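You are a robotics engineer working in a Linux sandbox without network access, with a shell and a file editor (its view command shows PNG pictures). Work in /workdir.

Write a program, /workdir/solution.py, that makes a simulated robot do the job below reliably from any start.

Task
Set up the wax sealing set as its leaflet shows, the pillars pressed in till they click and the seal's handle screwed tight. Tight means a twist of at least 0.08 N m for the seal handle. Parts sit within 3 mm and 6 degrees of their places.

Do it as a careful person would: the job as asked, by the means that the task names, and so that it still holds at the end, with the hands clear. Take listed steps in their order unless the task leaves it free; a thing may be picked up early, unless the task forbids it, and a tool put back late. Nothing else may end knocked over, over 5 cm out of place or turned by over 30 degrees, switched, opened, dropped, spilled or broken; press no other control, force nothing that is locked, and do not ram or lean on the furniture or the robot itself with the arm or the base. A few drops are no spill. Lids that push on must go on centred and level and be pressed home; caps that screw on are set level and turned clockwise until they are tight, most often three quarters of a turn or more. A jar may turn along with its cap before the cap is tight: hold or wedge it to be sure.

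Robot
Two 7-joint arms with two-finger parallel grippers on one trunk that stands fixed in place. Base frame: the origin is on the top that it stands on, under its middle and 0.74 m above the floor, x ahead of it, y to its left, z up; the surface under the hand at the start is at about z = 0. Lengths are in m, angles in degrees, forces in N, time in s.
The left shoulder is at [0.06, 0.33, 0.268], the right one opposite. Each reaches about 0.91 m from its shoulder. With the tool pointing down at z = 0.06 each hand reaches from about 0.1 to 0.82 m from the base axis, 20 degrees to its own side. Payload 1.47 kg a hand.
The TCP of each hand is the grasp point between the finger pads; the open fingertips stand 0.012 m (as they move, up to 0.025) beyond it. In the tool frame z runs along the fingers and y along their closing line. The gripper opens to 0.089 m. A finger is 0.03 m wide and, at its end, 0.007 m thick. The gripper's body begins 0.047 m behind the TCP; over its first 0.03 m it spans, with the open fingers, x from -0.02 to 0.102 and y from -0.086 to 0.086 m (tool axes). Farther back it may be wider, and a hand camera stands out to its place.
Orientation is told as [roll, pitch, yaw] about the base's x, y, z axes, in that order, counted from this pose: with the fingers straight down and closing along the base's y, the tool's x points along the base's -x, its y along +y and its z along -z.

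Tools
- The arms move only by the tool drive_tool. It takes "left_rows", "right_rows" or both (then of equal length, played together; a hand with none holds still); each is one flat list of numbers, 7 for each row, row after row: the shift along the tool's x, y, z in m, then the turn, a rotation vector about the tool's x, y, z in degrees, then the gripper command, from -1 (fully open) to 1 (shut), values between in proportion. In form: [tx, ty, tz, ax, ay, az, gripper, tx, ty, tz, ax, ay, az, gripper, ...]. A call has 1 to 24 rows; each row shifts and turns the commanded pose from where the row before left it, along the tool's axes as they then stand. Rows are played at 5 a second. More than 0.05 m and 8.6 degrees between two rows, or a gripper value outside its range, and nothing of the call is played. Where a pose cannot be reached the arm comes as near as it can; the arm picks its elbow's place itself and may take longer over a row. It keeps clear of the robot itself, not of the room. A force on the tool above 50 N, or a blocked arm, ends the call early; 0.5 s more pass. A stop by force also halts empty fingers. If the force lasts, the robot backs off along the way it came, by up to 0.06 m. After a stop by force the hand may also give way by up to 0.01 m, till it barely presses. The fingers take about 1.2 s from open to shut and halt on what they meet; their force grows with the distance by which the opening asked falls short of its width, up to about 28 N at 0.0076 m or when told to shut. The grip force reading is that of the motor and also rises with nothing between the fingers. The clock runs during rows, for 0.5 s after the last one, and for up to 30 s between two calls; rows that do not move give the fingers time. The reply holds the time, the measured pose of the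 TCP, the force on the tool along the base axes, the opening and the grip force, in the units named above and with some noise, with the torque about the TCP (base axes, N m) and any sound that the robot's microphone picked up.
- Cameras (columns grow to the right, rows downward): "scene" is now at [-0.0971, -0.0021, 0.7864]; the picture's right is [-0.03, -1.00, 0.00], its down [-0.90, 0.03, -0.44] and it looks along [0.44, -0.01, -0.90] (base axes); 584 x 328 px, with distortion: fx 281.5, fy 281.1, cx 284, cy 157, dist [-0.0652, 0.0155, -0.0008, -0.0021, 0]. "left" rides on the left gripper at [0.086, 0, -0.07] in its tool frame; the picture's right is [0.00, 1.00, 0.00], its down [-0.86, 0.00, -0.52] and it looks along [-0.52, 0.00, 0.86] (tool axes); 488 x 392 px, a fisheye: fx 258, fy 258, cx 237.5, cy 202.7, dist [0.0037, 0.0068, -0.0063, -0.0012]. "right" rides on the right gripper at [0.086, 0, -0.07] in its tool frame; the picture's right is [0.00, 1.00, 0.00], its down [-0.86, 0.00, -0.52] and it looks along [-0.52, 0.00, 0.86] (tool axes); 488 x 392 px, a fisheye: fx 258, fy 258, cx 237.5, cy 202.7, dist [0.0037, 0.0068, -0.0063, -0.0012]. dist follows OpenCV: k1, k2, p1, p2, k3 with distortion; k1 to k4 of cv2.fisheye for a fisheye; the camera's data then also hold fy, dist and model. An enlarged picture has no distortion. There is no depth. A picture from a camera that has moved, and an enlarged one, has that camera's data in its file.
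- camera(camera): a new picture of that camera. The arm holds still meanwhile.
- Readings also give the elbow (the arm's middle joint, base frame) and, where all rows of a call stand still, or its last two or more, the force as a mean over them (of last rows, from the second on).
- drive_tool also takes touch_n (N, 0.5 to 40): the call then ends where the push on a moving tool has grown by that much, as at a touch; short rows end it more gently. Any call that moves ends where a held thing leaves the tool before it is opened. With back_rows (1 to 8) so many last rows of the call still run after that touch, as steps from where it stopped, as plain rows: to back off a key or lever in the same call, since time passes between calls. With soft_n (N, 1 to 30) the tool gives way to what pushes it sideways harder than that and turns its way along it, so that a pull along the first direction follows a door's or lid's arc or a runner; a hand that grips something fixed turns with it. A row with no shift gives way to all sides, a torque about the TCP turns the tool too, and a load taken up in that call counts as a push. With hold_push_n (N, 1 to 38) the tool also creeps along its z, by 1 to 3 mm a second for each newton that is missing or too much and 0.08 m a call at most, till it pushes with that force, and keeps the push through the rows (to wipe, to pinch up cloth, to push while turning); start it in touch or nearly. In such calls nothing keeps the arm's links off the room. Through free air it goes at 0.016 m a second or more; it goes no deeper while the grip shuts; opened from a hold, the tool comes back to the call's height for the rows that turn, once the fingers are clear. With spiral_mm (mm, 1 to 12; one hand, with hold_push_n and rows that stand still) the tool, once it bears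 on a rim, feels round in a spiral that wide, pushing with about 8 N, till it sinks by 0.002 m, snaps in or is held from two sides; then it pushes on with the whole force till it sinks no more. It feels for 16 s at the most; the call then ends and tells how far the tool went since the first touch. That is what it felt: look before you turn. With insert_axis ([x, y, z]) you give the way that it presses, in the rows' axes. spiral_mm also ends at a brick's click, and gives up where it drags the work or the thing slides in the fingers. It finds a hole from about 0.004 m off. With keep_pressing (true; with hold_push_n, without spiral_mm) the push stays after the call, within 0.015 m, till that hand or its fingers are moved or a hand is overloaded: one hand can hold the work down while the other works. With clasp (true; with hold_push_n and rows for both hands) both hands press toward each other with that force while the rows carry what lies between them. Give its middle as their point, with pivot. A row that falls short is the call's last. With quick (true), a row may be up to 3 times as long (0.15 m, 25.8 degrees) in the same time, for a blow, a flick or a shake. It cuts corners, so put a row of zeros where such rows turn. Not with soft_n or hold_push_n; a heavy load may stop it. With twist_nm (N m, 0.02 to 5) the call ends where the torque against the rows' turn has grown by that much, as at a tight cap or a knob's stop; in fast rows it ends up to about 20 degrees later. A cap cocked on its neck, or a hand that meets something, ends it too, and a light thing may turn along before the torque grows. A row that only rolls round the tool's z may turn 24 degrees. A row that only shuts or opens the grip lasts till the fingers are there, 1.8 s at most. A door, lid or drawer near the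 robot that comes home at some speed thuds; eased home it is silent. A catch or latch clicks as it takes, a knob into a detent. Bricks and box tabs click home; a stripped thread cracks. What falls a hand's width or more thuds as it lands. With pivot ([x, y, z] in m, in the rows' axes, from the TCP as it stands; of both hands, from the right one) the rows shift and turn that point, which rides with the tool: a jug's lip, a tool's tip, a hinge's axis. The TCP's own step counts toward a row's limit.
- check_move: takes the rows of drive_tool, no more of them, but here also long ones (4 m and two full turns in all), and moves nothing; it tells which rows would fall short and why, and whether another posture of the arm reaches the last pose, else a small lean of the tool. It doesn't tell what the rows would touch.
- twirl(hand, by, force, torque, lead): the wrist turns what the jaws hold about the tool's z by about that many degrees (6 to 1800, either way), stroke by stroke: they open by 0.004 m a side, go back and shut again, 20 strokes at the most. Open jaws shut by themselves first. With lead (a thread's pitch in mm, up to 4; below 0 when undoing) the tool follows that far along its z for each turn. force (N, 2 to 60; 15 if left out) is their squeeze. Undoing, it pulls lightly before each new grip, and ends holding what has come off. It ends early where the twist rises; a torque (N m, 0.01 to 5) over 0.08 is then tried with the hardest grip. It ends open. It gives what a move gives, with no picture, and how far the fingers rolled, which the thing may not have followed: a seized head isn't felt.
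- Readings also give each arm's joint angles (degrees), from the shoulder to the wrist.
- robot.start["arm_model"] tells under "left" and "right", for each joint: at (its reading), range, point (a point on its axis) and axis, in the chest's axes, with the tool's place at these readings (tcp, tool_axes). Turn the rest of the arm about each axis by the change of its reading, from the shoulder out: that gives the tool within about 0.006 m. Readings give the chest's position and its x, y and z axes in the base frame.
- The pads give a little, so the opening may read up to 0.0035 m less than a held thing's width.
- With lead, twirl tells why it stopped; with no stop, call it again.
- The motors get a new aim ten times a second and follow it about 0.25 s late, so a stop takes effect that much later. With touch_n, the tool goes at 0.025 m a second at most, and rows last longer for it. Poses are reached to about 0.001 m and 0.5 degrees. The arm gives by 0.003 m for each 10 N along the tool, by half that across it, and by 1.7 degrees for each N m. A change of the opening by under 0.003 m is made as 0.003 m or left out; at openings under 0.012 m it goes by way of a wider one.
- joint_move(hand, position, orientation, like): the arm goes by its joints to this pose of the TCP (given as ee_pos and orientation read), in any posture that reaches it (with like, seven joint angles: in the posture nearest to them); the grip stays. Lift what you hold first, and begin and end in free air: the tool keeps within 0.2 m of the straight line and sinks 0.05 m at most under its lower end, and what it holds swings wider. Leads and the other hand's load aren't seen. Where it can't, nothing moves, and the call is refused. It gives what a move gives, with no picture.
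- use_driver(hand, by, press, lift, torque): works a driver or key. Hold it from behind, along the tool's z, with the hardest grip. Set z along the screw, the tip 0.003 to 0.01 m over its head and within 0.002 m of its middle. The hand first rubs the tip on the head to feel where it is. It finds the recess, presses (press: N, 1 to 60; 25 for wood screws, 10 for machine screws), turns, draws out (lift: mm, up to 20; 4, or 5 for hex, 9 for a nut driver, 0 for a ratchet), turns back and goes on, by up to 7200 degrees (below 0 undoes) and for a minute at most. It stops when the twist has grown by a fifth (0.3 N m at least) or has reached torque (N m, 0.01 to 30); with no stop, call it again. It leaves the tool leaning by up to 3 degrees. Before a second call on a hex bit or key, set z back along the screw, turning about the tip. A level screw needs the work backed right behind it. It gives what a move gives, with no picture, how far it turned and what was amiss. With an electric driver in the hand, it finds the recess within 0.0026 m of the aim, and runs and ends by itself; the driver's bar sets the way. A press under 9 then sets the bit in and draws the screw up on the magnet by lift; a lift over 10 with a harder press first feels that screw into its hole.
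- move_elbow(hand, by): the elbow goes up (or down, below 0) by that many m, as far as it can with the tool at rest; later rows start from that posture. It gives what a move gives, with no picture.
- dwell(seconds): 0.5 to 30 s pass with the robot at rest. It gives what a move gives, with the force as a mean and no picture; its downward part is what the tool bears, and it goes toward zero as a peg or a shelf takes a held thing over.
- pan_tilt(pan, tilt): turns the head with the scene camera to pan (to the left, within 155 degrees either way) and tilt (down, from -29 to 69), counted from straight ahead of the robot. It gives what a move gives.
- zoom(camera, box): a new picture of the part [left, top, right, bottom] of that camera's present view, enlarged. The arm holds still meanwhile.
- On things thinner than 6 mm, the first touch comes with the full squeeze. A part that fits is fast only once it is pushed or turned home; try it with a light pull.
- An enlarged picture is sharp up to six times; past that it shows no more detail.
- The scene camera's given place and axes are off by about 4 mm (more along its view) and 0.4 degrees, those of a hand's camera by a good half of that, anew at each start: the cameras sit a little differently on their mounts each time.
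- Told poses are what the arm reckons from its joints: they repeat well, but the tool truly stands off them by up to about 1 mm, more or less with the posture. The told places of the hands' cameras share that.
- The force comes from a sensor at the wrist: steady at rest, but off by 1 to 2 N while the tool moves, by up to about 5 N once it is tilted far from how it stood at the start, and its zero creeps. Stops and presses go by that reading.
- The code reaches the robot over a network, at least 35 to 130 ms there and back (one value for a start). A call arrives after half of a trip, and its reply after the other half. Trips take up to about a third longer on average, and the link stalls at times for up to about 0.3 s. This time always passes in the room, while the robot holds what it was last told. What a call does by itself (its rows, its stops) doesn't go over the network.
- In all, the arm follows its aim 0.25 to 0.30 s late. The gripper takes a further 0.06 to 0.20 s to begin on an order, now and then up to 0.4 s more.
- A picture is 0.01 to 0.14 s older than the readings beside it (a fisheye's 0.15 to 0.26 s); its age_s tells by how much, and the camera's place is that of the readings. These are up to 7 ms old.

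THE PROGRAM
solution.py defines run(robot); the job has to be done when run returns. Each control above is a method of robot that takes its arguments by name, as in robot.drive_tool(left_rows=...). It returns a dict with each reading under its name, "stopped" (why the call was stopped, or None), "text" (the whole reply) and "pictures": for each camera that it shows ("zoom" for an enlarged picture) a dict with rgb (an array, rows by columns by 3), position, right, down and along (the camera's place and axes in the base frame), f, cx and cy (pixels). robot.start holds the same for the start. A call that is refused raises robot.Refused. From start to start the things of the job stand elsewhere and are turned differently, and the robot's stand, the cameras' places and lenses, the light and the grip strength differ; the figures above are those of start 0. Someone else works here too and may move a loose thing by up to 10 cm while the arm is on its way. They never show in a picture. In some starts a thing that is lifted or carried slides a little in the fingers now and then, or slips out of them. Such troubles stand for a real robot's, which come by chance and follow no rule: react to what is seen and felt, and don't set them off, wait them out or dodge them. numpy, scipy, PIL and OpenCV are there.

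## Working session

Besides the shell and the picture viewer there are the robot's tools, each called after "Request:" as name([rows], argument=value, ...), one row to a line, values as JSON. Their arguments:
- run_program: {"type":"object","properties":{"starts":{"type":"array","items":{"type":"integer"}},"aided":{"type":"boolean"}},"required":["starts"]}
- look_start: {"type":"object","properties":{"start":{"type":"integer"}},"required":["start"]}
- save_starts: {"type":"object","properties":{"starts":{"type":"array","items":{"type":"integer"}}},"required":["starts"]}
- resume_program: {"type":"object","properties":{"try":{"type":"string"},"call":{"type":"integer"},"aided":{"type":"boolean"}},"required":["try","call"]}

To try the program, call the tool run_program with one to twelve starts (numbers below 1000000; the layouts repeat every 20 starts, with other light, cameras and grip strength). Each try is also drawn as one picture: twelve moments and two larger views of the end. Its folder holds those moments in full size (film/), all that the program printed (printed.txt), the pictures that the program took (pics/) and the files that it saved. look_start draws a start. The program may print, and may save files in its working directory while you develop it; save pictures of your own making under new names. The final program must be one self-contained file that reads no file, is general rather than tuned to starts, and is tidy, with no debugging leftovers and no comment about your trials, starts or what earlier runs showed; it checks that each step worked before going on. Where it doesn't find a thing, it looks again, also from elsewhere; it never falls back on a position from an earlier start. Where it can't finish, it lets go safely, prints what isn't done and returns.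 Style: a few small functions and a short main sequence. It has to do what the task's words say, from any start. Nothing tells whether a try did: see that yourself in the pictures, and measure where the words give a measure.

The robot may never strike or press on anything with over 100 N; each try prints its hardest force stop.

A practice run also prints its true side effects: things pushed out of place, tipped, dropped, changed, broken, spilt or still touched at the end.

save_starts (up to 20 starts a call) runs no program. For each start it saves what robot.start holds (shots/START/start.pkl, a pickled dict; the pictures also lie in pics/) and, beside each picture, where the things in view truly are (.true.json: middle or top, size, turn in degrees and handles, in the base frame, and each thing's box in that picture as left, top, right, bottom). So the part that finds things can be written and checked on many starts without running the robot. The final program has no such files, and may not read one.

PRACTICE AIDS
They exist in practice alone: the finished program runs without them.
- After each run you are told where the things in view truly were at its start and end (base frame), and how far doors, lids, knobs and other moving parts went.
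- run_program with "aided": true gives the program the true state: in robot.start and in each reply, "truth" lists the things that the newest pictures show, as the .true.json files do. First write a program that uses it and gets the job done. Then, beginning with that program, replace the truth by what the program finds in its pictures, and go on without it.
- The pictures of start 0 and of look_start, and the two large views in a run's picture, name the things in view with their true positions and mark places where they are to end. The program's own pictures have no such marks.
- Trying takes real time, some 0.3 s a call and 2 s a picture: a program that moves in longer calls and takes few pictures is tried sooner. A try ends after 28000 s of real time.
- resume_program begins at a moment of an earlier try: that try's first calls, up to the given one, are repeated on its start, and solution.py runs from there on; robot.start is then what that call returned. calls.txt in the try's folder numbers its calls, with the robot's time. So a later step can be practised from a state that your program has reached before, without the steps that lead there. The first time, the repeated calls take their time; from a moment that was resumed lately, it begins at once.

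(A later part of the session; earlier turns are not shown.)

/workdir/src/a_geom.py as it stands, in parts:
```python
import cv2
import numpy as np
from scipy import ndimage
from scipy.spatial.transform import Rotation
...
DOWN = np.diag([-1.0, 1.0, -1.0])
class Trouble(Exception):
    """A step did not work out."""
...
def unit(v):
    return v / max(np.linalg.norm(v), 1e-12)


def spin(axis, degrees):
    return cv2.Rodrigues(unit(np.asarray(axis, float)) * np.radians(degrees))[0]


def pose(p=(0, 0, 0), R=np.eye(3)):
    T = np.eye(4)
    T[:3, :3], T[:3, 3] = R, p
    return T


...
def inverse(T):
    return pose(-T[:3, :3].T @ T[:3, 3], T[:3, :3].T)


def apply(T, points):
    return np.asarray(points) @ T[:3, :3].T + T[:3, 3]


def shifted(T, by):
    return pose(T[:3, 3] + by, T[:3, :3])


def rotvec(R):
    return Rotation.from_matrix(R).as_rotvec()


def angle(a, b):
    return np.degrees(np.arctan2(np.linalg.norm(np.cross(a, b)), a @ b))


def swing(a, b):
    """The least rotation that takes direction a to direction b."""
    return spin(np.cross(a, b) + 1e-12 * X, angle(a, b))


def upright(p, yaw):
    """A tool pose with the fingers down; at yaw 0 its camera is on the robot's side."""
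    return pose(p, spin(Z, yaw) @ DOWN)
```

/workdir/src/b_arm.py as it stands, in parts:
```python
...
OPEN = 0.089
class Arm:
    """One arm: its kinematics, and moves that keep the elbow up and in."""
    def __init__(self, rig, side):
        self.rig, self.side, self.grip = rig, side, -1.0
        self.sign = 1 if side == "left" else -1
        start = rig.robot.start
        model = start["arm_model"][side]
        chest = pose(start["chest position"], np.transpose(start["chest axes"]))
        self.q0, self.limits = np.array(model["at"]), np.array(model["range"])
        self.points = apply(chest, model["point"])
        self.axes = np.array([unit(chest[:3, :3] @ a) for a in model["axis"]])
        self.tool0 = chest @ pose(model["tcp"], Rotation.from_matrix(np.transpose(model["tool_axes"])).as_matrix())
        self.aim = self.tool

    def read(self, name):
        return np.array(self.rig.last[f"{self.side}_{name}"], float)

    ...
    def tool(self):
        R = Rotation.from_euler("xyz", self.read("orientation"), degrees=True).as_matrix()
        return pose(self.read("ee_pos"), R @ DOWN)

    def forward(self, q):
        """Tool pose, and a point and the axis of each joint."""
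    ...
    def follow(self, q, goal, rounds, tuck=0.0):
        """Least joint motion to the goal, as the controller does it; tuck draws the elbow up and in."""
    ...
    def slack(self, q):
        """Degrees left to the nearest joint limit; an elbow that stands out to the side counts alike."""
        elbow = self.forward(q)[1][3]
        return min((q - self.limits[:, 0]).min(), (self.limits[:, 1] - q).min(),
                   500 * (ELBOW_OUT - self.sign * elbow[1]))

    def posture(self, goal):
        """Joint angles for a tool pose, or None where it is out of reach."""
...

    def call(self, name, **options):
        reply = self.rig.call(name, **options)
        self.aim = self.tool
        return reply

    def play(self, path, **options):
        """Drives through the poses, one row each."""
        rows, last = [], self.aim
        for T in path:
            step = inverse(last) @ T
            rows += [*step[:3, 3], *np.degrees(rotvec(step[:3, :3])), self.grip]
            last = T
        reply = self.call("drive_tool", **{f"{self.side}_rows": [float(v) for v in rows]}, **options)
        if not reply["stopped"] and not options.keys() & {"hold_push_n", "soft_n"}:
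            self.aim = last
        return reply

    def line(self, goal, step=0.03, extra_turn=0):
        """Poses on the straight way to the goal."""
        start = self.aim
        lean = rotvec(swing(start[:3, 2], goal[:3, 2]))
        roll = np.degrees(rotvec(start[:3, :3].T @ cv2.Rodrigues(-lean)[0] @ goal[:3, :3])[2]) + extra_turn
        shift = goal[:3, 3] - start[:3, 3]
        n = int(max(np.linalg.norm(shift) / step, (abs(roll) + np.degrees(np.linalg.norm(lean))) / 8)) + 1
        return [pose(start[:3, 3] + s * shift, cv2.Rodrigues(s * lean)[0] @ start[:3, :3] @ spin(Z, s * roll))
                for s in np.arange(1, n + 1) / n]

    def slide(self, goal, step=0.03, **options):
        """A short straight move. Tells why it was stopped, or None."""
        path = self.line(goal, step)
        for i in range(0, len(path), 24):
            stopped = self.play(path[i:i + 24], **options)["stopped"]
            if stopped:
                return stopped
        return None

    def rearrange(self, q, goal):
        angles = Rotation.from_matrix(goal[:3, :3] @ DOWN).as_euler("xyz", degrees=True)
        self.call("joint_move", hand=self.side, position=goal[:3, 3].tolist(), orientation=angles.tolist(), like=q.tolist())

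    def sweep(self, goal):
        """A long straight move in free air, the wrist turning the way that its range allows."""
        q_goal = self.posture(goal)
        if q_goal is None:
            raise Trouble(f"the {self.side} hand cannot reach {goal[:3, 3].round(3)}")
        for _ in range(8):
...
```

View /workdir/dev/m.png

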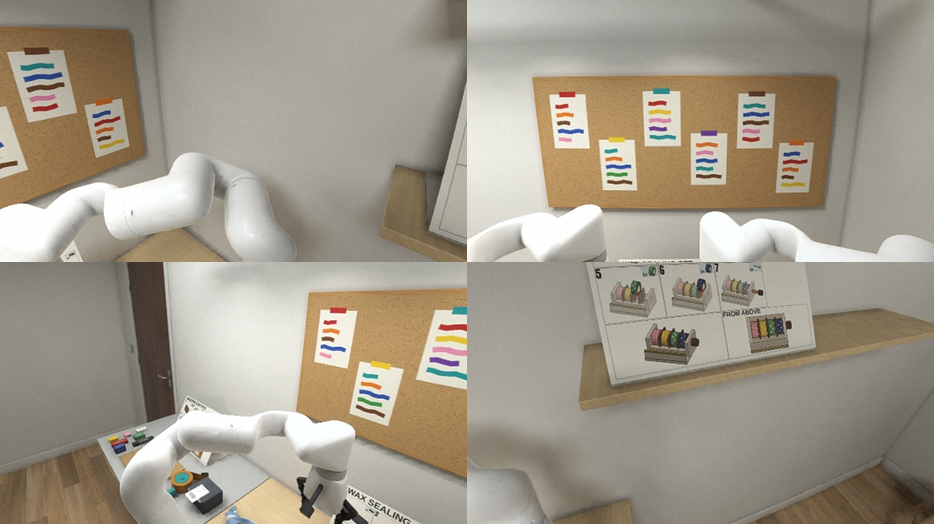

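View /workdir/dev/m2.png

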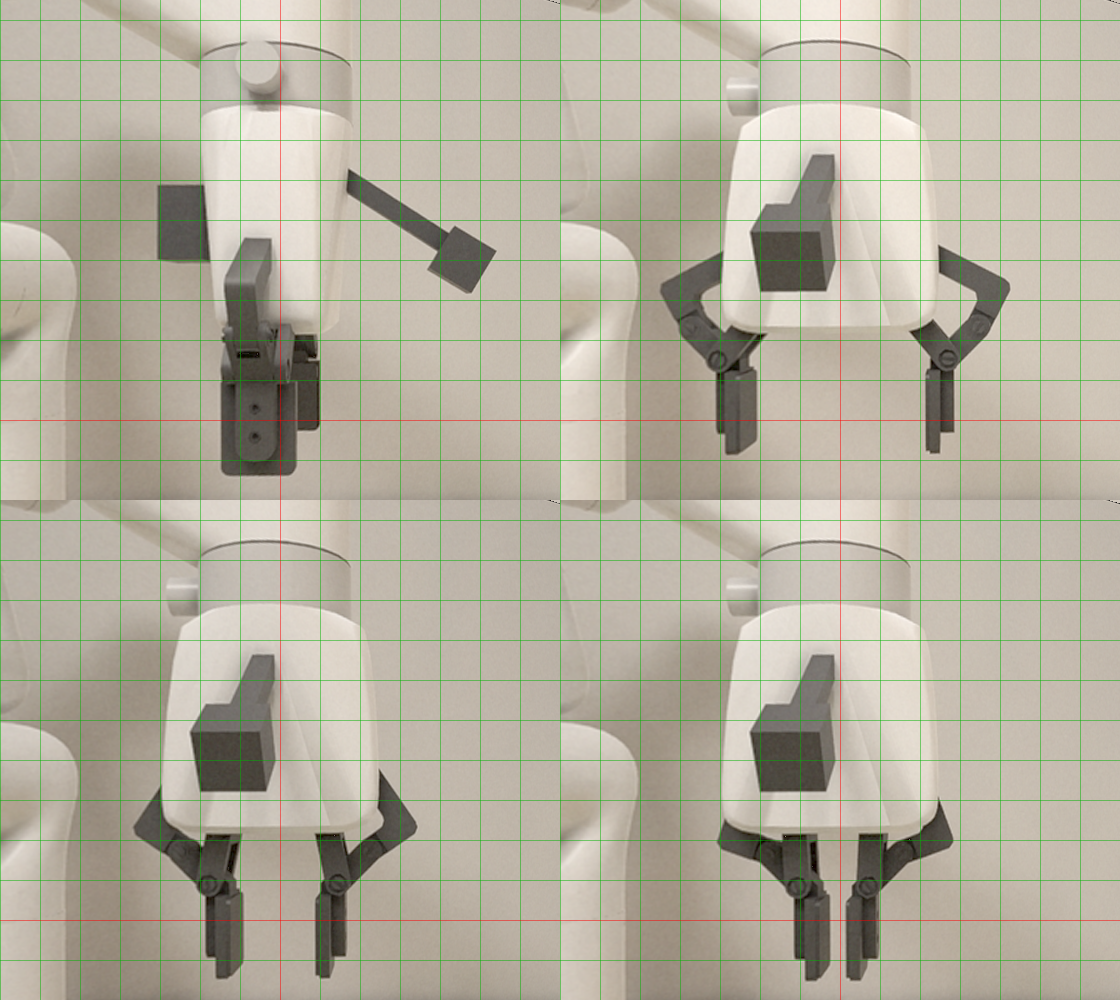

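```bash
cd /workdir; sed -i 's/^from scipy import ndimage$/from scipy.spatial import ConvexHull/' src/a_geom.py; cat > src/c_shapes.py <<'E'

# ---------------------------------------------------------------- shapes (given in mm, kept in m)

def box(xs, ys, zs):
    return np.array([(x, y, z) for x in xs for y in ys for z in zs]) / 1000


def lathe(*profile, at=(0, 0), sides=32):
    """Points of a convex body turned about z from (radius, height) pairs."""
    turns = np.arange(sides) * 2 * np.pi / sides
    return np.array([(at[0] + r * np.cos(t), at[1] + r * np.sin(t), z) for r, z in profile for t in turns]) / 1000


def circle(radius, z, at=(0, 0)):
    return lathe((radius, z), at=at)


class Shape:
    """A thing made of coloured convex pieces, with outlines (marks) on its upper faces."""

    def __init__(self, pieces, marks=(), spacing=0.001):
        self.pieces = pieces
        self.corners = np.vstack([points for _, points in pieces])
        self.middle = (self.corners.min(0) + self.corners.max(0)) / 2
        self.radius = np.linalg.norm(self.corners - self.middle, axis=1).max()
        planes, edges = [], []
        for _, points in pieces:
            hull = ConvexHull(points)
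            faces = hull.equations
            planes.append(np.unique(faces.round(7), axis=0))
            for i, (triangle, others) in enumerate(zip(hull.simplices, hull.neighbors)):
                edges += [(*points[np.delete(triangle, k)], faces[i, :3], faces[j, :3])
                          for k, j in enumerate(others) if j > i and faces[i, :3] @ faces[j, :3] < 0.9999]
        edges += [(a, b, Z, Y * 0) for mark in marks for a, b in zip(mark, np.roll(mark, 1, 0))]
        self.planes = np.vstack(planes)
        self.starts = np.cumsum([0] + [len(p) for p in planes[:-1]])
        samples = []
        for a, b, left, right in edges:
            n = max(1, round(np.linalg.norm(b - a) / spacing))
            samples += [(a + (b - a) * (i + 0.5) / n, (b - a) / n, left, right) for i in range(n)]
        self.points, self.tangents, self.left, self.right = np.transpose(samples, (1, 0, 2))
        self.sharp = (self.left * self.right).sum(1) < 0.5

    def distance(self, points):
        """At least how far each point lies outside the shape."""
        heights = points @ self.planes[:, :3].T + self.planes[:, 3]
        return np.maximum.reduceat(heights, self.starts, axis=1).min(1)

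    def hides(self, points, eye, margin):
        """Which of the points lie behind the shape, grown by the margin."""
        near = points @ self.planes[:, :3].T + self.planes[:, 3] - margin
        far = self.planes[:, :3] @ eye + self.planes[:, 3] - margin
        crossing = near / (near - far + 1e-12)
        enter = np.maximum.reduceat(np.where(near > 0, np.where(far > 0, 2, crossing), 0), self.starts, axis=1)
        leave = np.minimum.reduceat(np.where((near <= 0) & (far > 0), crossing, 1), self.starts, axis=1)
        return (enter < leave).any(1)

    def outline(self, eye):
        """Points and tangents of the edges that an eye sees."""
        sight = eye - self.points
        left, right = (self.left * sight).sum(1) > 0, (self.right * sight).sum(1) > 0
        seen = np.flatnonzero((left != right) | (left & self.sharp))
        seen = seen[~self.hides(self.points[seen], eye, -1e-4)]
        return self.points[seen], self.tangents[seen]


WELL, POCKET = np.array([-34, 0]), np.array([58, 0])
HOLES = [np.array([x, y]) for x in (-32, 32) for y in (-19, 19)]
SQUARE = np.array([(-1, -1), (1, -1), (1, 1), (-1, 1)])
TO_X = spin(Y, 90).T

SLATE = Shape([("slate", box((-88, 88), (-45, 45), (0, 20)))],
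              [circle(19.6, 20, WELL), np.c_[POCKET + 12.5 * SQUARE, [20] * 4] / 1000]
              + [circle(3.8, 20, WELL + hole) for hole in HOLES], spacing=0.003)
TEA_LIGHT = Shape([("white", lathe((19, 0), (19, 16)))])
PILLAR = Shape([("brass", lathe((2.5, 0), (3.5, 1), (3.5, 9))), ("brass", lathe((6, 9), (6, 55))),
                ("brass", lathe((3.5, 55), (3.5, 61), (2.5, 62)))])
PLATE = Shape([("walnut", box((-42, 42), (-28, 28), (0, 8)))],
              [circle(15.2, 8)] + [circle(4, 8, hole) for hole in HOLES], spacing=0.002)
SPOON = Shape([("brass", lathe((7, 0), (14, 10))), ("brass", lathe((18.5, 10), (18.5, 12))),
               ("brass", box((17, 50), (-2.6, 2.6), (11, 13))),
               ("walnut", lathe((3.5, 48), (6, 53), (6, 93), (3.5, 98), at=(-13, 0)) @ TO_X)],
              [circle(13.3, 12)])
DIE = Shape([("brass", box((-12, 12), (-12, 12), (0, 14))), ("brass", lathe((3, 14), (3, 22), (2, 23)))])
HANDLE = Shape([("brass", lathe((7, 0), (7, 11))), ("red", lathe((7, 11), (5.75, 20))),
                ("red", lathe((5.75, 20), (11.5, 38), (12.5, 55), (11, 62), (6, 66)))])

E
cat > src/d_vision.py <<'E'

# ---------------------------------------------------------------- seeing

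class View:
    """An enlarged picture with the pose of its camera."""

    def __init__(self, picture, mount=np.eye(4)):
        axes = Rotation.from_matrix(np.column_stack([picture[k] for k in ("right", "down", "along")]))
        self.told = pose(picture["position"], axes.as_matrix())
        self.camera = self.told @ mount
        self.f, self.centre = picture["f"], np.array([picture["cx"], picture["cy"]])
        self.rgb = cv2.GaussianBlur(picture["rgb"].astype(np.float32), (0, 0), 0.8)
        self.occluders = []

    def pixels(self, points):
        local = (points - self.camera[:3, 3]) @ self.camera[:3, :3]
        return self.f * local[..., :2] / local[..., 2:] + self.centre

    def sample(self, pixels, image=None):
        pixels = pixels.astype(np.float32)
        return cv2.remap(self.rgb if image is None else image, pixels[..., 0], pixels[..., 1],
                         cv2.INTER_LINEAR, borderValue=(np.nan,) * 3)

    def edges(self, shape, T, reach):
        """For the shape's visible edge points: the way across the edge, how far that way (m)
        the picture has an edge within the reach, how clear that is, and the point's share."""
        eye = self.camera[:3, 3]
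        points, tangents = shape.outline(apply(inverse(T), eye))
        points, tangents = apply(T, points), tangents @ T[:3, :3].T
        pixels = self.pixels(points)
        seen = ((pixels > 4) & (pixels < np.array(self.rgb.shape[1::-1]) - 5)).all(1)
        for other, place in self.occluders:
            seen &= ~other.hides(apply(inverse(place), points), apply(inverse(place), eye), 0.0012)
        if not seen.any():
            return np.zeros((0, 3)), np.zeros((0, 3)), *np.zeros((3, 0))
        points, tangents, pixels = points[seen], tangents[seen], pixels[seen]
        across = np.cross(points - eye, tangents)
        share = np.linalg.norm(across, axis=1)
        across /= share[:, None] + 1e-15
        normal = across @ self.camera[:3, :2]
        gain = self.f / ((points - eye) @ self.camera[:3, 2]) / np.linalg.norm(normal, axis=1)
        normal /= np.linalg.norm(normal, axis=1, keepdims=True)
        stride = max(1.0, reach * gain.mean() / 14)
        n = int(reach * gain.mean() / stride) + 3
        steps = np.arange(-n, n + 1) * stride
        line = pixels[:, None] + steps[:, None] * normal[:, None]
        side = 1.5 * stride * normal[:, None, ::-1] * [1, -1]
        profile = sum(self.sample(line + k * side) for k in (-1, 0, 1)) / 3
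        slope = np.nan_to_num(np.linalg.norm(profile[:, 2:] - profile[:, :-2], axis=2))
        before, here, after = slope[:, :-2], slope[:, 1:-1], slope[:, 2:]
        contrast = here / (np.nan_to_num(profile[:, 2:-2].mean(2)) + 40)
        clear = np.where((here >= before) & (here > after), contrast ** 2 / (contrast ** 2 + 0.1 ** 2), 0)
        offset = (steps[2:-2] + stride * (after - before) / (2 * (2 * here - before - after) + 1e-6)) / gain[:, None]
        best = np.arange(len(points)), np.argmax(clear * np.exp(-(offset / reach) ** 2), axis=1)
        return points, across, np.where(clear[best] > 0, offset[best], 0), clear[best], share


FREE = (0.02, 0.02, 0.02, 60, 60, 60)
LEVEL = (0.02, 0.02, 0.0005, 0.2, 0.2, 30)


def fit(shape, views, T, doubt=FREE, reaches=(0.004, 0.003, 0.002, 0.0015, 0.001, 0.0007, 0.0005), axes=np.eye(3),
        mount_doubt=None):
    """Moves a shape until its edges lie on those of the views. doubt (m, degrees, about the axes) ties
    it to where it began; with mount_doubt the camera's mount is fitted too. Gives the pose and a score."""
    sigma = np.r_[doubt, mount_doubt or ()] * np.tile([1, 1, 1] + [np.pi / 180] * 3, 2 if mount_doubt else 1)
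    moved = np.zeros(len(sigma))
    for reach in reaches:
        middle, rows, gaps, weights = apply(T, shape.middle), [], [], []
        for view in views:
            points, across, offset, clear, share = view.edges(shape, T, reach)
            row = [across @ axes, np.cross(points - middle, across) @ axes]
            if mount_doubt:
                eye, R = view.camera[:3, 3], view.camera[:3, :3]
                row += [-across @ R, -np.cross(points - eye, across) @ R]
            rows.append(np.hstack(row))
            gaps.append(offset)
            weights.append(40 * clear * share / (share.sum() + 1e-15))
        J, gaps, weights, step = np.vstack(rows), np.concatenate(gaps), np.concatenate(weights), moved * 0
        for scale in reach * np.array([1, 0.6, 0.4, 0.3]):
            JW = J.T * weights / (1 + ((gaps - J @ step) / scale) ** 2) ** 2 / scale ** 2
            step = np.linalg.solve(JW @ J + np.diag(sigma ** -2), JW @ gaps - moved / sigma ** 2)
        moved += step
        R = cv2.Rodrigues(axes @ step[3:6])[0]
        T = pose(middle + axes @ step[:3] - R @ middle, R) @ T
        for view in views if mount_doubt else ():
            view.camera = view.camera @ pose(step[6:9], cv2.Rodrigues(step[9:])[0])
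    return T, score(shape, views, T)


def score(shape, views, T, tolerance=0.0004):
    """The part of the shape's visible edges that the views bear out."""
    found = [view.edges(shape, T, 2 * tolerance)[2:] for view in views]
    return float(np.mean([(share * clear * np.exp(-(offset / tolerance) ** 2)).sum() / (share.sum() + 1e-15)
                          for offset, clear, share in found]))

E
cat > dev/viz.py <<'E'
import pickle, numpy as np, cv2
def load(files=('a_geom','b_arm','c_shapes','d_vision')):
    g={}
    for f in files: exec(compile(open(f'/workdir/src/{f}.py').read(),f,'exec'),g)
    return g
def overlay(S,view,shape,T,scale=2,im=None,col=(0,255,255)):
    if im is None: im=cv2.resize(np.clip(view.rgb,0,255).astype(np.uint8),None,fx=scale,fy=scale,interpolation=cv2.INTER_CUBIC)
    pts,across,off,clear,share=view.edges(shape,T,0.001)
    for p,o,c in zip(view.pixels(pts),off,clear):
        good=c>0.3 and abs(o)<0.0003
        cv2.circle(im,tuple(np.round(((p+0.5)*scale-0.5)*8).astype(int).tolist()),8,col if good else (255,0,255),-1,cv2.LINE_AA,3)
    return im
def grid(ims,cols,out):
    h=max(i.shape[0] for i in ims); w=max(i.shape[1] for i in ims)
    M=np.zeros((h*((len(ims)+cols-1)//cols),w*cols,3),np.uint8)
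    for k,i in enumerate(ims): M[k//cols*h:k//cols*h+i.shape[0],k%cols*w:k%cols*w+i.shape[1]]=i
    cv2.imwrite(out,M[:,:,::-1])
E
cat > dev/t1.py <<'E'
import sys,time; sys.path.insert(0,'/workdir/dev')
from viz import *
S=load(); globals().update(S)
np.set_printoptions(precision=4,suppress=True,linewidth=200)
V=lambda n: View(pickle.load(open(f'/workdir/runs/003_start0/{n}.pkl','rb')))
def P(c,yaw,sh,R=np.eye(3)):
    R=spin(Z,yaw)@R; return pose(np.array(c)-R@sh.middle,R)
ims=[]
for names,sh,T in [(['slate'],SLATE,P([.27,.006,.018],-92,SLATE)),(['tea'],TEA_LIGHT,P([.174,-.065,.016],0,TEA_LIGHT)),(['die'],DIE,P([.198,-.214,.02],-129,DIE)),
  (['handle'],HANDLE,P([.212,-.288,.019],-15,HANDLE,spin(Y,83))),(['spoon','spoon2'],SPOON,P([.394,-.027,.015],100,SPOON)),(['plate','plate2'],PLATE,P([.257,.241,.02],-92,PLATE)),(['pillar'],PILLAR,P([.357,.274,.046],0,PILLAR))]:
    vs=[V(n) for n in names]; t=time.time()
    T2,s=fit(sh,vs,T,FREE if sh in(HANDLE,SPOON) else (0.02,0.02,0.003,1,1,30))
    print(names,apply(T2,sh.middle)-apply(T,sh.middle),np.degrees(rotvec(T2[:3,:3]@T[:3,:3].T)),s,time.time()-t,len(sh.points),len(sh.planes))
    ims+=[overlay(S,v,sh,T2,1) for v in vs]
grid(ims,3,'/workdir/dev/m.png')
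E
python3 dev/t1.py
```

```text
['slate'] [-0.0001  0.002  -0.0037] [-0.0002 -0.0322  0.5787] 0.7483001161928313 0.009024620056152344 576 6
['tea'] [-0.0003  0.0012 -0.0032] [ 0.0048 -0.0091 -0.0316] 0.9695564880710859 0.006632328033447266 768 34
['die'] [-0.0001  0.0018 -0.005 ] [ 0.0341  0.0967 -0.0355] 0.8975013238184584 0.006789445877075195 632 72
['handle'] [-0.0001  0.0024  0.0018] [ 0.5092 16.6747  0.7039] 0.5211254640051959 0.011819839477539062 2592 198
['spoon', 'spoon2'] [-0.0007  0.0015 -0.0009] [-3.5245 -2.3178 -0.2402] 0.7109142161077575 0.03123021125793457 2880 172
['plate', 'plate2'] [ 0.0022 -0.0027  0.0016] [-0.1062 -0.0364  0.3031] 0.8264683905388742 0.01800251007080078 456 6
['pillar'] [ 0.0041 -0.0023  0.0015] [-0.0918 -0.2478  8.6125] 0.6778157543352374 0.009351253509521484 2240 166
```

View /workdir/dev/m.png

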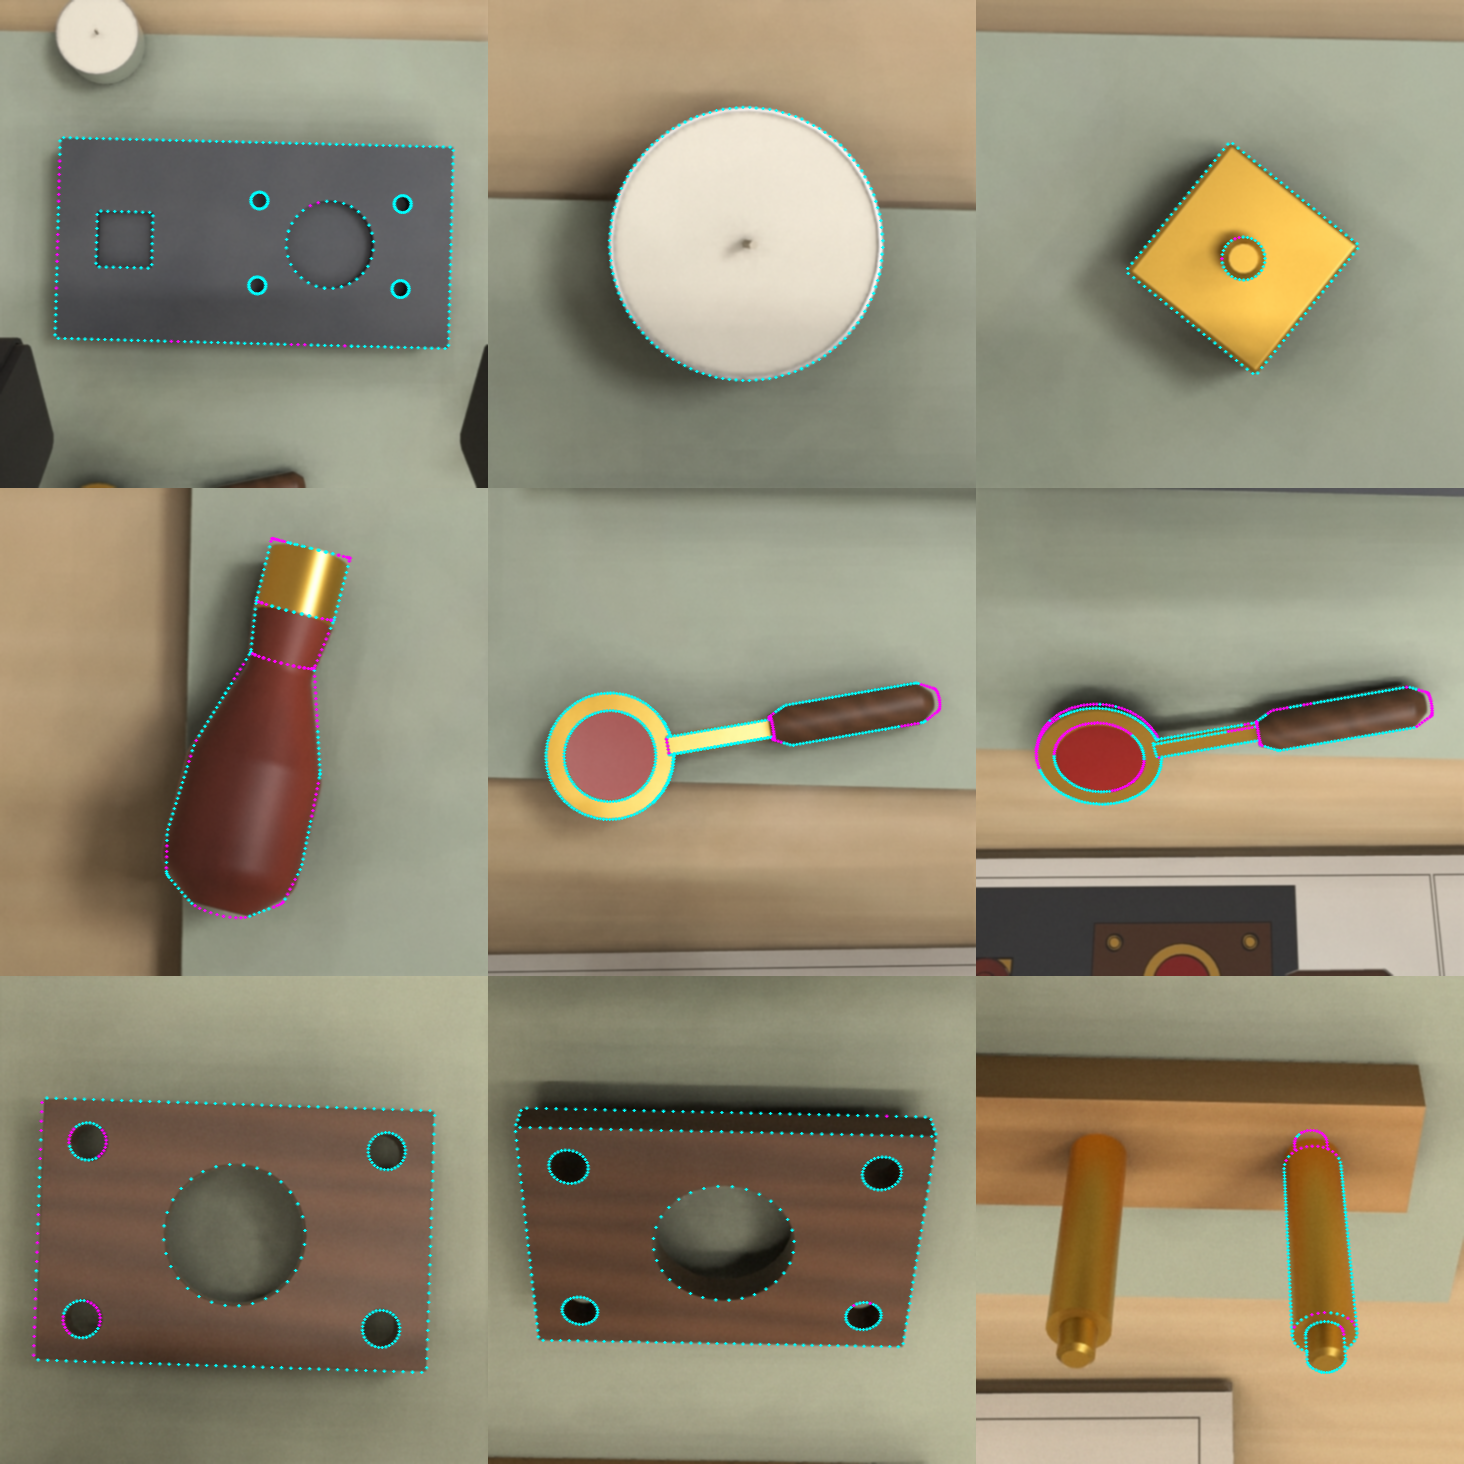

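```bash
cd /workdir; cat >> src/c_shapes.py <<'E'
BOARD = Shape([("green", box((-310, 310), (-120, 120), (0, 8))), ("beech", box((-290, -115), (46, 74), (8, 24))),
               ("beech", box((135, 185), (38, 82), (8, 24))), ("beech", lathe((3, 8), (3, 17), at=(240, -40), sides=8))],
              spacing=0.005)
LEAFLET = Shape([("white", np.vstack([box((-210, 210), (0, 193), (0,)), box((-210, 210), (185, 193), (265,))]))], spacing=0.008)
TABLE = Shape([("wood", box((-1500, 1500), (-1500, 1500), (-500, 0)))], spacing=1)
TRUNK = Shape([("white", lathe((75, 0), (75, 200), (125, 200), (125, 340), at=(60, y), sides=12)) for y in (-330, 330)]
              + [("white", box((-130, 40), (-45, 45), (0, 900)))], spacing=1)


def tip_reach(width):
    """How far the fingertips stand beyond the TCP at this opening."""
    return np.sqrt(0.055 ** 2 - (width / 2 - 0.009) ** 2) - 0.0299


@cache
def hand_shape(width_mm):
    """The hand in its tool frame, and a cloud of points all over it."""
    w, tip = width_mm / 2, 1000 * tip_reach(width_mm / 1000)
    blocks = [((-22, 22), (-50, 50), (-80, -46)), ((-56, 38), (-50, 56), (-190, -80)), ((70, 102), (-16, 16), (-95, -58)),
              ((-45, 45), (-45, 45), (-290, -190))]
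    for s in (-1, 1):
        blocks += [((-15.5, 15.5), (s * w, s * (w + 7)), (tip - 40, tip)), ((-8, 8), (s * (w + 7), s * (w + 14)), (tip - 40, tip - 8)),
                   ((-17, 17), (s * (w + 1), s * (w + 20)), (-46, tip - 38)), ((-8, 8), (s * w, s * (w + 43)), (-80, tip - 55))]
    cloud = [box(*[np.linspace(a, b, int(abs(b - a) / (5 - min(block[2]) / 10)) + 2) for a, b in block]) for block in blocks]
    return Shape([("black", box(*block)) for block in blocks], spacing=1), np.vstack(cloud)

E
sed -i 's/^import cv2$/from functools import cache\n\nimport cv2/' src/a_geom.py
cat > src/e_rig.py <<'E'

# ---------------------------------------------------------------- the robot in its room

LENS = pose((0.086, 0, -0.07), np.column_stack([Y, unit(np.array([-0.854, 0, -0.52])), unit(np.array([-0.52, 0, 0.854]))]))


class Rig:
    """The robot, and what it knows of the things around it."""

    def __init__(self, robot):
        self.robot, self.last = robot, robot.start
        self.arms = [Arm(self, "left"), Arm(self, "right")]
        self.mounts = {name: np.eye(4) for name in ("scene", "left", "right")}
        self.things = {"table": (TABLE, pose()), "trunk": (TRUNK, pose())}

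    def call(self, name, **options):
        try:
            reply = getattr(self.robot, name)(**options)
        except self.robot.Refused as refusal:
            raise Trouble(f"{name} was refused: {refusal}") from refusal
        if "left_ee_pos" in reply:
            self.last = reply
        return reply

    def other(self, arm):
        return self.arms[arm is self.arms[0]]

    def clearance(self, points, skip=()):
        """How far the points keep from all known things, up to 0.03 m."""
        least = 0.03
        for name, (shape, T) in self.things.items():
            if name not in skip:
                local = apply(inverse(T), points)
                near = local[((local > shape.corners.min(0) - least) & (local < shape.corners.max(0) + least)).all(1)]
                least = min(least, shape.distance(near).min()) if len(near) else least
        return least

    def bulk(self, arm):
        """Points of the hand and its load, in the tool frame."""
        cloud = hand_shape(round(1000 * float(arm.read("grip_width"))))[1]
        return np.vstack([cloud, apply(arm.load[1], arm.load[0].points[::5])]) if arm.load else cloud

    def travel(self, arm, goal):
        """Up, across and down to the goal, no higher than the things on the way ask for."""
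        cloud, start = self.bulk(arm), arm.tool
        for height in np.arange(min(start[2, 3], goal[2, 3]), 0.5, 0.02):
            up, over = (shifted(T, max(0, height - T[2, 3]) * Z) for T in (start, goal))
            if arm.posture(over) is not None and all(self.clearance(apply(T, cloud)) > 0.012 for T in arm.route(up, over)):
                break
        else:
            raise Trouble(f"no free way for the {arm.side} hand to {goal[:3, 3].round(3)}")
        if up[2, 3] > start[2, 3]:
            arm.slide(up)
        arm.sweep(over)
        if over[2, 3] > goal[2, 3]:
            arm.slide(goal)

    def park(self, arm):
        home = upright((0.42, 0.38 * arm.sign, 0.40), 180)
        if np.linalg.norm(arm.tool[:3, 3] - home[:3, 3]) > 0.02:
            self.travel(arm, home)

    def picture(self, camera, points):
        """An enlarged picture that holds the points."""
        lens = self.robot.start["pictures"][camera]
        if camera == "scene":
            where = self.head
        else:
            where = self.arms[camera == "right"].tool @ LENS
        local = apply(inverse(where), points)
        off = np.linalg.norm(local[:, :2], axis=1, keepdims=True) + 1e-9
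        spread = off / local[:, 2:] if camera == "scene" else np.arctan2(off, local[:, 2:])
        pixels = lens["f"] * local[:, :2] / off * spread + [lens["cx"], lens["cy"]]
        middle, half = (pixels.max(0) + pixels.min(0)) / 2, np.maximum(np.ptp(pixels, axis=0) / 2, 36)
        size = lens["rgb"].shape[1::-1]
        corners = np.clip(np.r_[middle - half, middle + half], 0, np.tile(size, 2))
        pic = self.call("zoom", camera=camera, box=[int(v) for v in corners])["pictures"]["zoom"]
        self.raw = pic
        return View(pic, self.mounts[camera])

    def viewpoint(self, arms, target, earlier, height=0.12, apart=35):
        """The nearest place from which a hand's camera sees the target, from a side unlike the earlier ones."""
        options = []
        for rank, arm in enumerate(arms):
            outward = unit((target - arm.points[0]) * [1, 1, 0])
            for yaw, out, up in product(range(0, 360, 30), (0, 0.06, -0.06, 0.12, -0.12), (0, 0.05, 0.1)):
                T = upright(target + out * outward + (height + up) * Z, yaw)
                lens = T @ LENS
                sight = unit(target - lens[:3, 3])
                if angle(sight, lens[:3, 2]) < 30 and apply(inverse(lens), target)[1] < 0.02 and angle(sight, -Z) < 42 \
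                        and all(angle(sight, target - view.camera[:3, 3]) > apart for view in earlier):
                    effort = np.linalg.norm(rotvec(arm.tool[:3, :3].T @ T[:3, :3]))
                    options.append((0.3 * rank + 0.1 * effort + 5 * abs(out) + 8 * up, len(options), arm, T))
        for _, _, arm, T in sorted(options):
            q = arm.posture(T)
            if q is not None and arm.slack(q) > 6 and self.clearance(apply(T, self.bulk(arm))) > 0.015:
                return arm, T
        raise Trouble(f"no place to look at {target.round(3)} from")

    def look(self, arms, target, radius, earlier=(), **options):
        arm, T = self.viewpoint(arms, target, earlier, **options)
        self.park(self.other(arm))
        self.travel(arm, T)
        arm.rest()
        return arm, self.picture(arm.side, target + lathe((1000 * radius, 0), sides=8))

E
sed -i 's/^from functools import cache$/from functools import cache\nfrom itertools import product/' src/a_geom.py
python3 - <<'E'
import re
s=open('/workdir/src/b_arm.py').read()
a=s.index('    def call(self, name'); 
s=s[:a]+'''    def play(self, path, **options):
        """Drives through the poses, one row each."""
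        rows, last = [], self.tool
        for T in path:
            step = inverse(last) @ T
            rows += [*step[:3, 3], *np.degrees(rotvec(step[:3, :3])), self.grip]
            last = T
        return self.rig.call("drive_tool", **{f"{self.side}_rows": [float(v) for v in rows]}, **options)

    def rest(self, rows=1, **options):
        return self.play([self.tool] * rows, **options)

    def slide(self, goal, step=0.03):
        """A straight move that has to get there."""
        path = line(self.tool, goal, step)
        for i in range(0, len(path), 24):
            if self.play(path[i:i + 24])["stopped"]:
                raise Trouble(f"the {self.side} hand was stopped: {self.rig.last['stopped']}")
        if np.linalg.norm(self.tool[:3, 3] - goal[:3, 3]) > 0.006:
            raise Trouble(f"the {self.side} hand fell short of {goal[:3, 3].round(3)}")

    def route(self, start, goal):
        """The straight way to a reachable goal, with the wrist turning the way that its range allows."""
        roll = (self.posture(goal)[6] - self.read("joint angles")[6]) * (self.axes[6] @ self.tool0[:3, 2])
        return line(start, goal, 0.035, roll)

    def rearrange(self, goal):
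        """Goes by the joints, into the preferred posture."""
        angles = Rotation.from_matrix(goal[:3, :3] @ DOWN).as_euler("xyz", degrees=True)
        self.rig.call("joint_move", hand=self.side, position=goal[:3, 3].tolist(), orientation=angles.tolist(),
                      like=self.posture(goal).tolist())

    def sweep(self, goal):
        """A long move in free air: straight as far as the joints allow it, else by the joints."""
        for _ in range(8):
            q, path, good = self.read("joint angles"), self.route(self.tool, goal), 0
            for T in path[:24]:
                q = self.follow(q, T, 3)[0]
                if self.slack(q) < 1:
                    break
                good += 1
            if good and self.play(path[:good])["stopped"]:
                raise Trouble(f"the {self.side} hand was stopped: {self.rig.last['stopped']}")
            if good == len(path):
                break
            if good < 24:
                self.rearrange(next(T for T in path[good + 1:] + [goal] if self.posture(T) is not None))
        if np.linalg.norm(self.forward(self.posture(goal))[1][3] - self.read("elbow")) > 0.05:
            self.rearrange(goal)
        if np.linalg.norm(self.tool[:3, 3] - goal[:3, 3]) > 0.006:
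            raise Trouble(f"the {self.side} hand fell short of {goal[:3, 3].round(3)}")

    def jaws(self, width):
        """Sets the opening; 0 squeezes. Gives the opening reached."""
        self.grip = float(np.clip(1 - 2 * width / OPEN, -1, 1))
        self.rest()
        return float(self.read("grip_width"))

'''
s=s.replace("        self.aim = self.tool\n","        self.load = None\n")
open('/workdir/src/b_arm.py','w').write(s)
s=open('/workdir/src/a_geom.py').read()
s+='''
def line(start, goal, step, roll_near=0.0):
    """Poses on the straight way to the goal; of the ways to roll there, the one nearest to roll_near."""
    lean = rotvec(swing(start[:3, 2], goal[:3, 2]))
    roll = np.degrees(rotvec(start[:3, :3].T @ cv2.Rodrigues(-lean)[0] @ goal[:3, :3])[2])
    roll += 360 * round((roll_near - roll) / 360)
    shift = goal[:3, 3] - start[:3, 3]
    n = int(max(np.linalg.norm(shift) / step, (abs(roll) + np.degrees(np.linalg.norm(lean))) / 8)) + 1
    return [pose(start[:3, 3] + s * shift, cv2.Rodrigues(s * lean)[0] @ start[:3, :3] @ spin(Z, s * roll))
            for s in np.arange(1, n + 1) / n]

'''
open('/workdir/src/a_geom.py','w').write(s)
E
cat > dev/help.py <<'E'
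import pickle
def save(pic,name): pickle.dump(pic,open(name+'.pkl','wb'))
def st(a,tag=''):
    L=a.rig.last; h=a.side
    print(h,tag,L['time_s'],L[h+'_ee_pos'],L[h+'_orientation'],L[h+'_joint angles'],L[h+'_elbow'],L[h+'_grip_width'],L[h+'_wrist_force'],(L['stopped'] or '')[:90])
def truth(rig,name): return [t for t in rig.robot.start['truth'] if t['name']==name]
def tpose(t,sh):
    R=spin(Z,t['yaw']); return pose(np.array(t['centre'])-R@sh.middle,R)
E
cat > dev/collect.py <<'E'
def run(robot):
    g=Rig(robot); L,R=g.arms
    g.things['board']=(BOARD,tpose(truth(g,'sealing project board')[0],BOARD))
    g.things['leaflet']=(LEAFLET,tpose(truth(g,'sealing leaflet')[0],LEAFLET))
    for i,t in enumerate(truth(g,'brass pillar')): g.things[f'p{i}']=(PILLAR,tpose(t,PILLAR))
    g.park(L); g.park(R)
    g.call('pan_tilt',pan=0,tilt=66)
    pic=g.call('camera',camera='scene')['pictures']['scene']; g.head=View(pic).told
    D={'truth':robot.start['truth'],'scene':[],'start':{k:v for k,v in robot.start.items() if k not in('pictures',)}}
    for ys in [(-580,20),(-60,520)]:
        g.picture('scene',box((70,480),ys,(10,))); D['scene'].append(g.raw)
    c=np.array(truth(g,'slate foot')[0]['centre'])+0.01*Z
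    for arm in (L,R):
        vs=[]; D['cal'+arm.side]=[]
        for k in range(4):
            try:
                a,v=g.look([arm],c,0.11,vs,height=0.16,apart=24); vs.append(v); D['cal'+arm.side].append(g.raw); st(a,'cal')
            except Trouble as e: print('TROUBLE cal',e)
    jobs=[(truth(g,n)[0]['centre'],n,r) for n,r in [('seal handle',0.05),('seal die',0.04),('melting spoon',0.075),('tea light',0.04),('stove plate',0.06)]]
    jobs.append((np.mean([t['centre'] for t in truth(g,'brass pillar')],0),'rack',0.1))
    for c,n,r in jobs:
        c=np.array(c); vs=[]; D[n]=[]
        arms=sorted(g.arms,key=lambda a:abs(np.linalg.norm((c-a.points[0])[:2])-0.4))
        for k in range(2):
            try:
                a,v=g.look(arms,c,r,vs); vs.append(v); D[n].append((a.side,g.raw)); st(a,n); arms=[a,g.other(a)]
            except Trouble as e: print('TROUBLE',n,e)
    save(D,'D')
E
cat > dev/build.sh <<'E'
#!/bin/bash
cd /workdir; cat src/[a-e]_*.py dev/help.py "$@" > solution.py; python3 -c "import ast;ast.parse(open('solution.py').read())"
E
chmod +x dev/build.sh; dev/build.sh dev/collect.py
```

```text
(no output)
```

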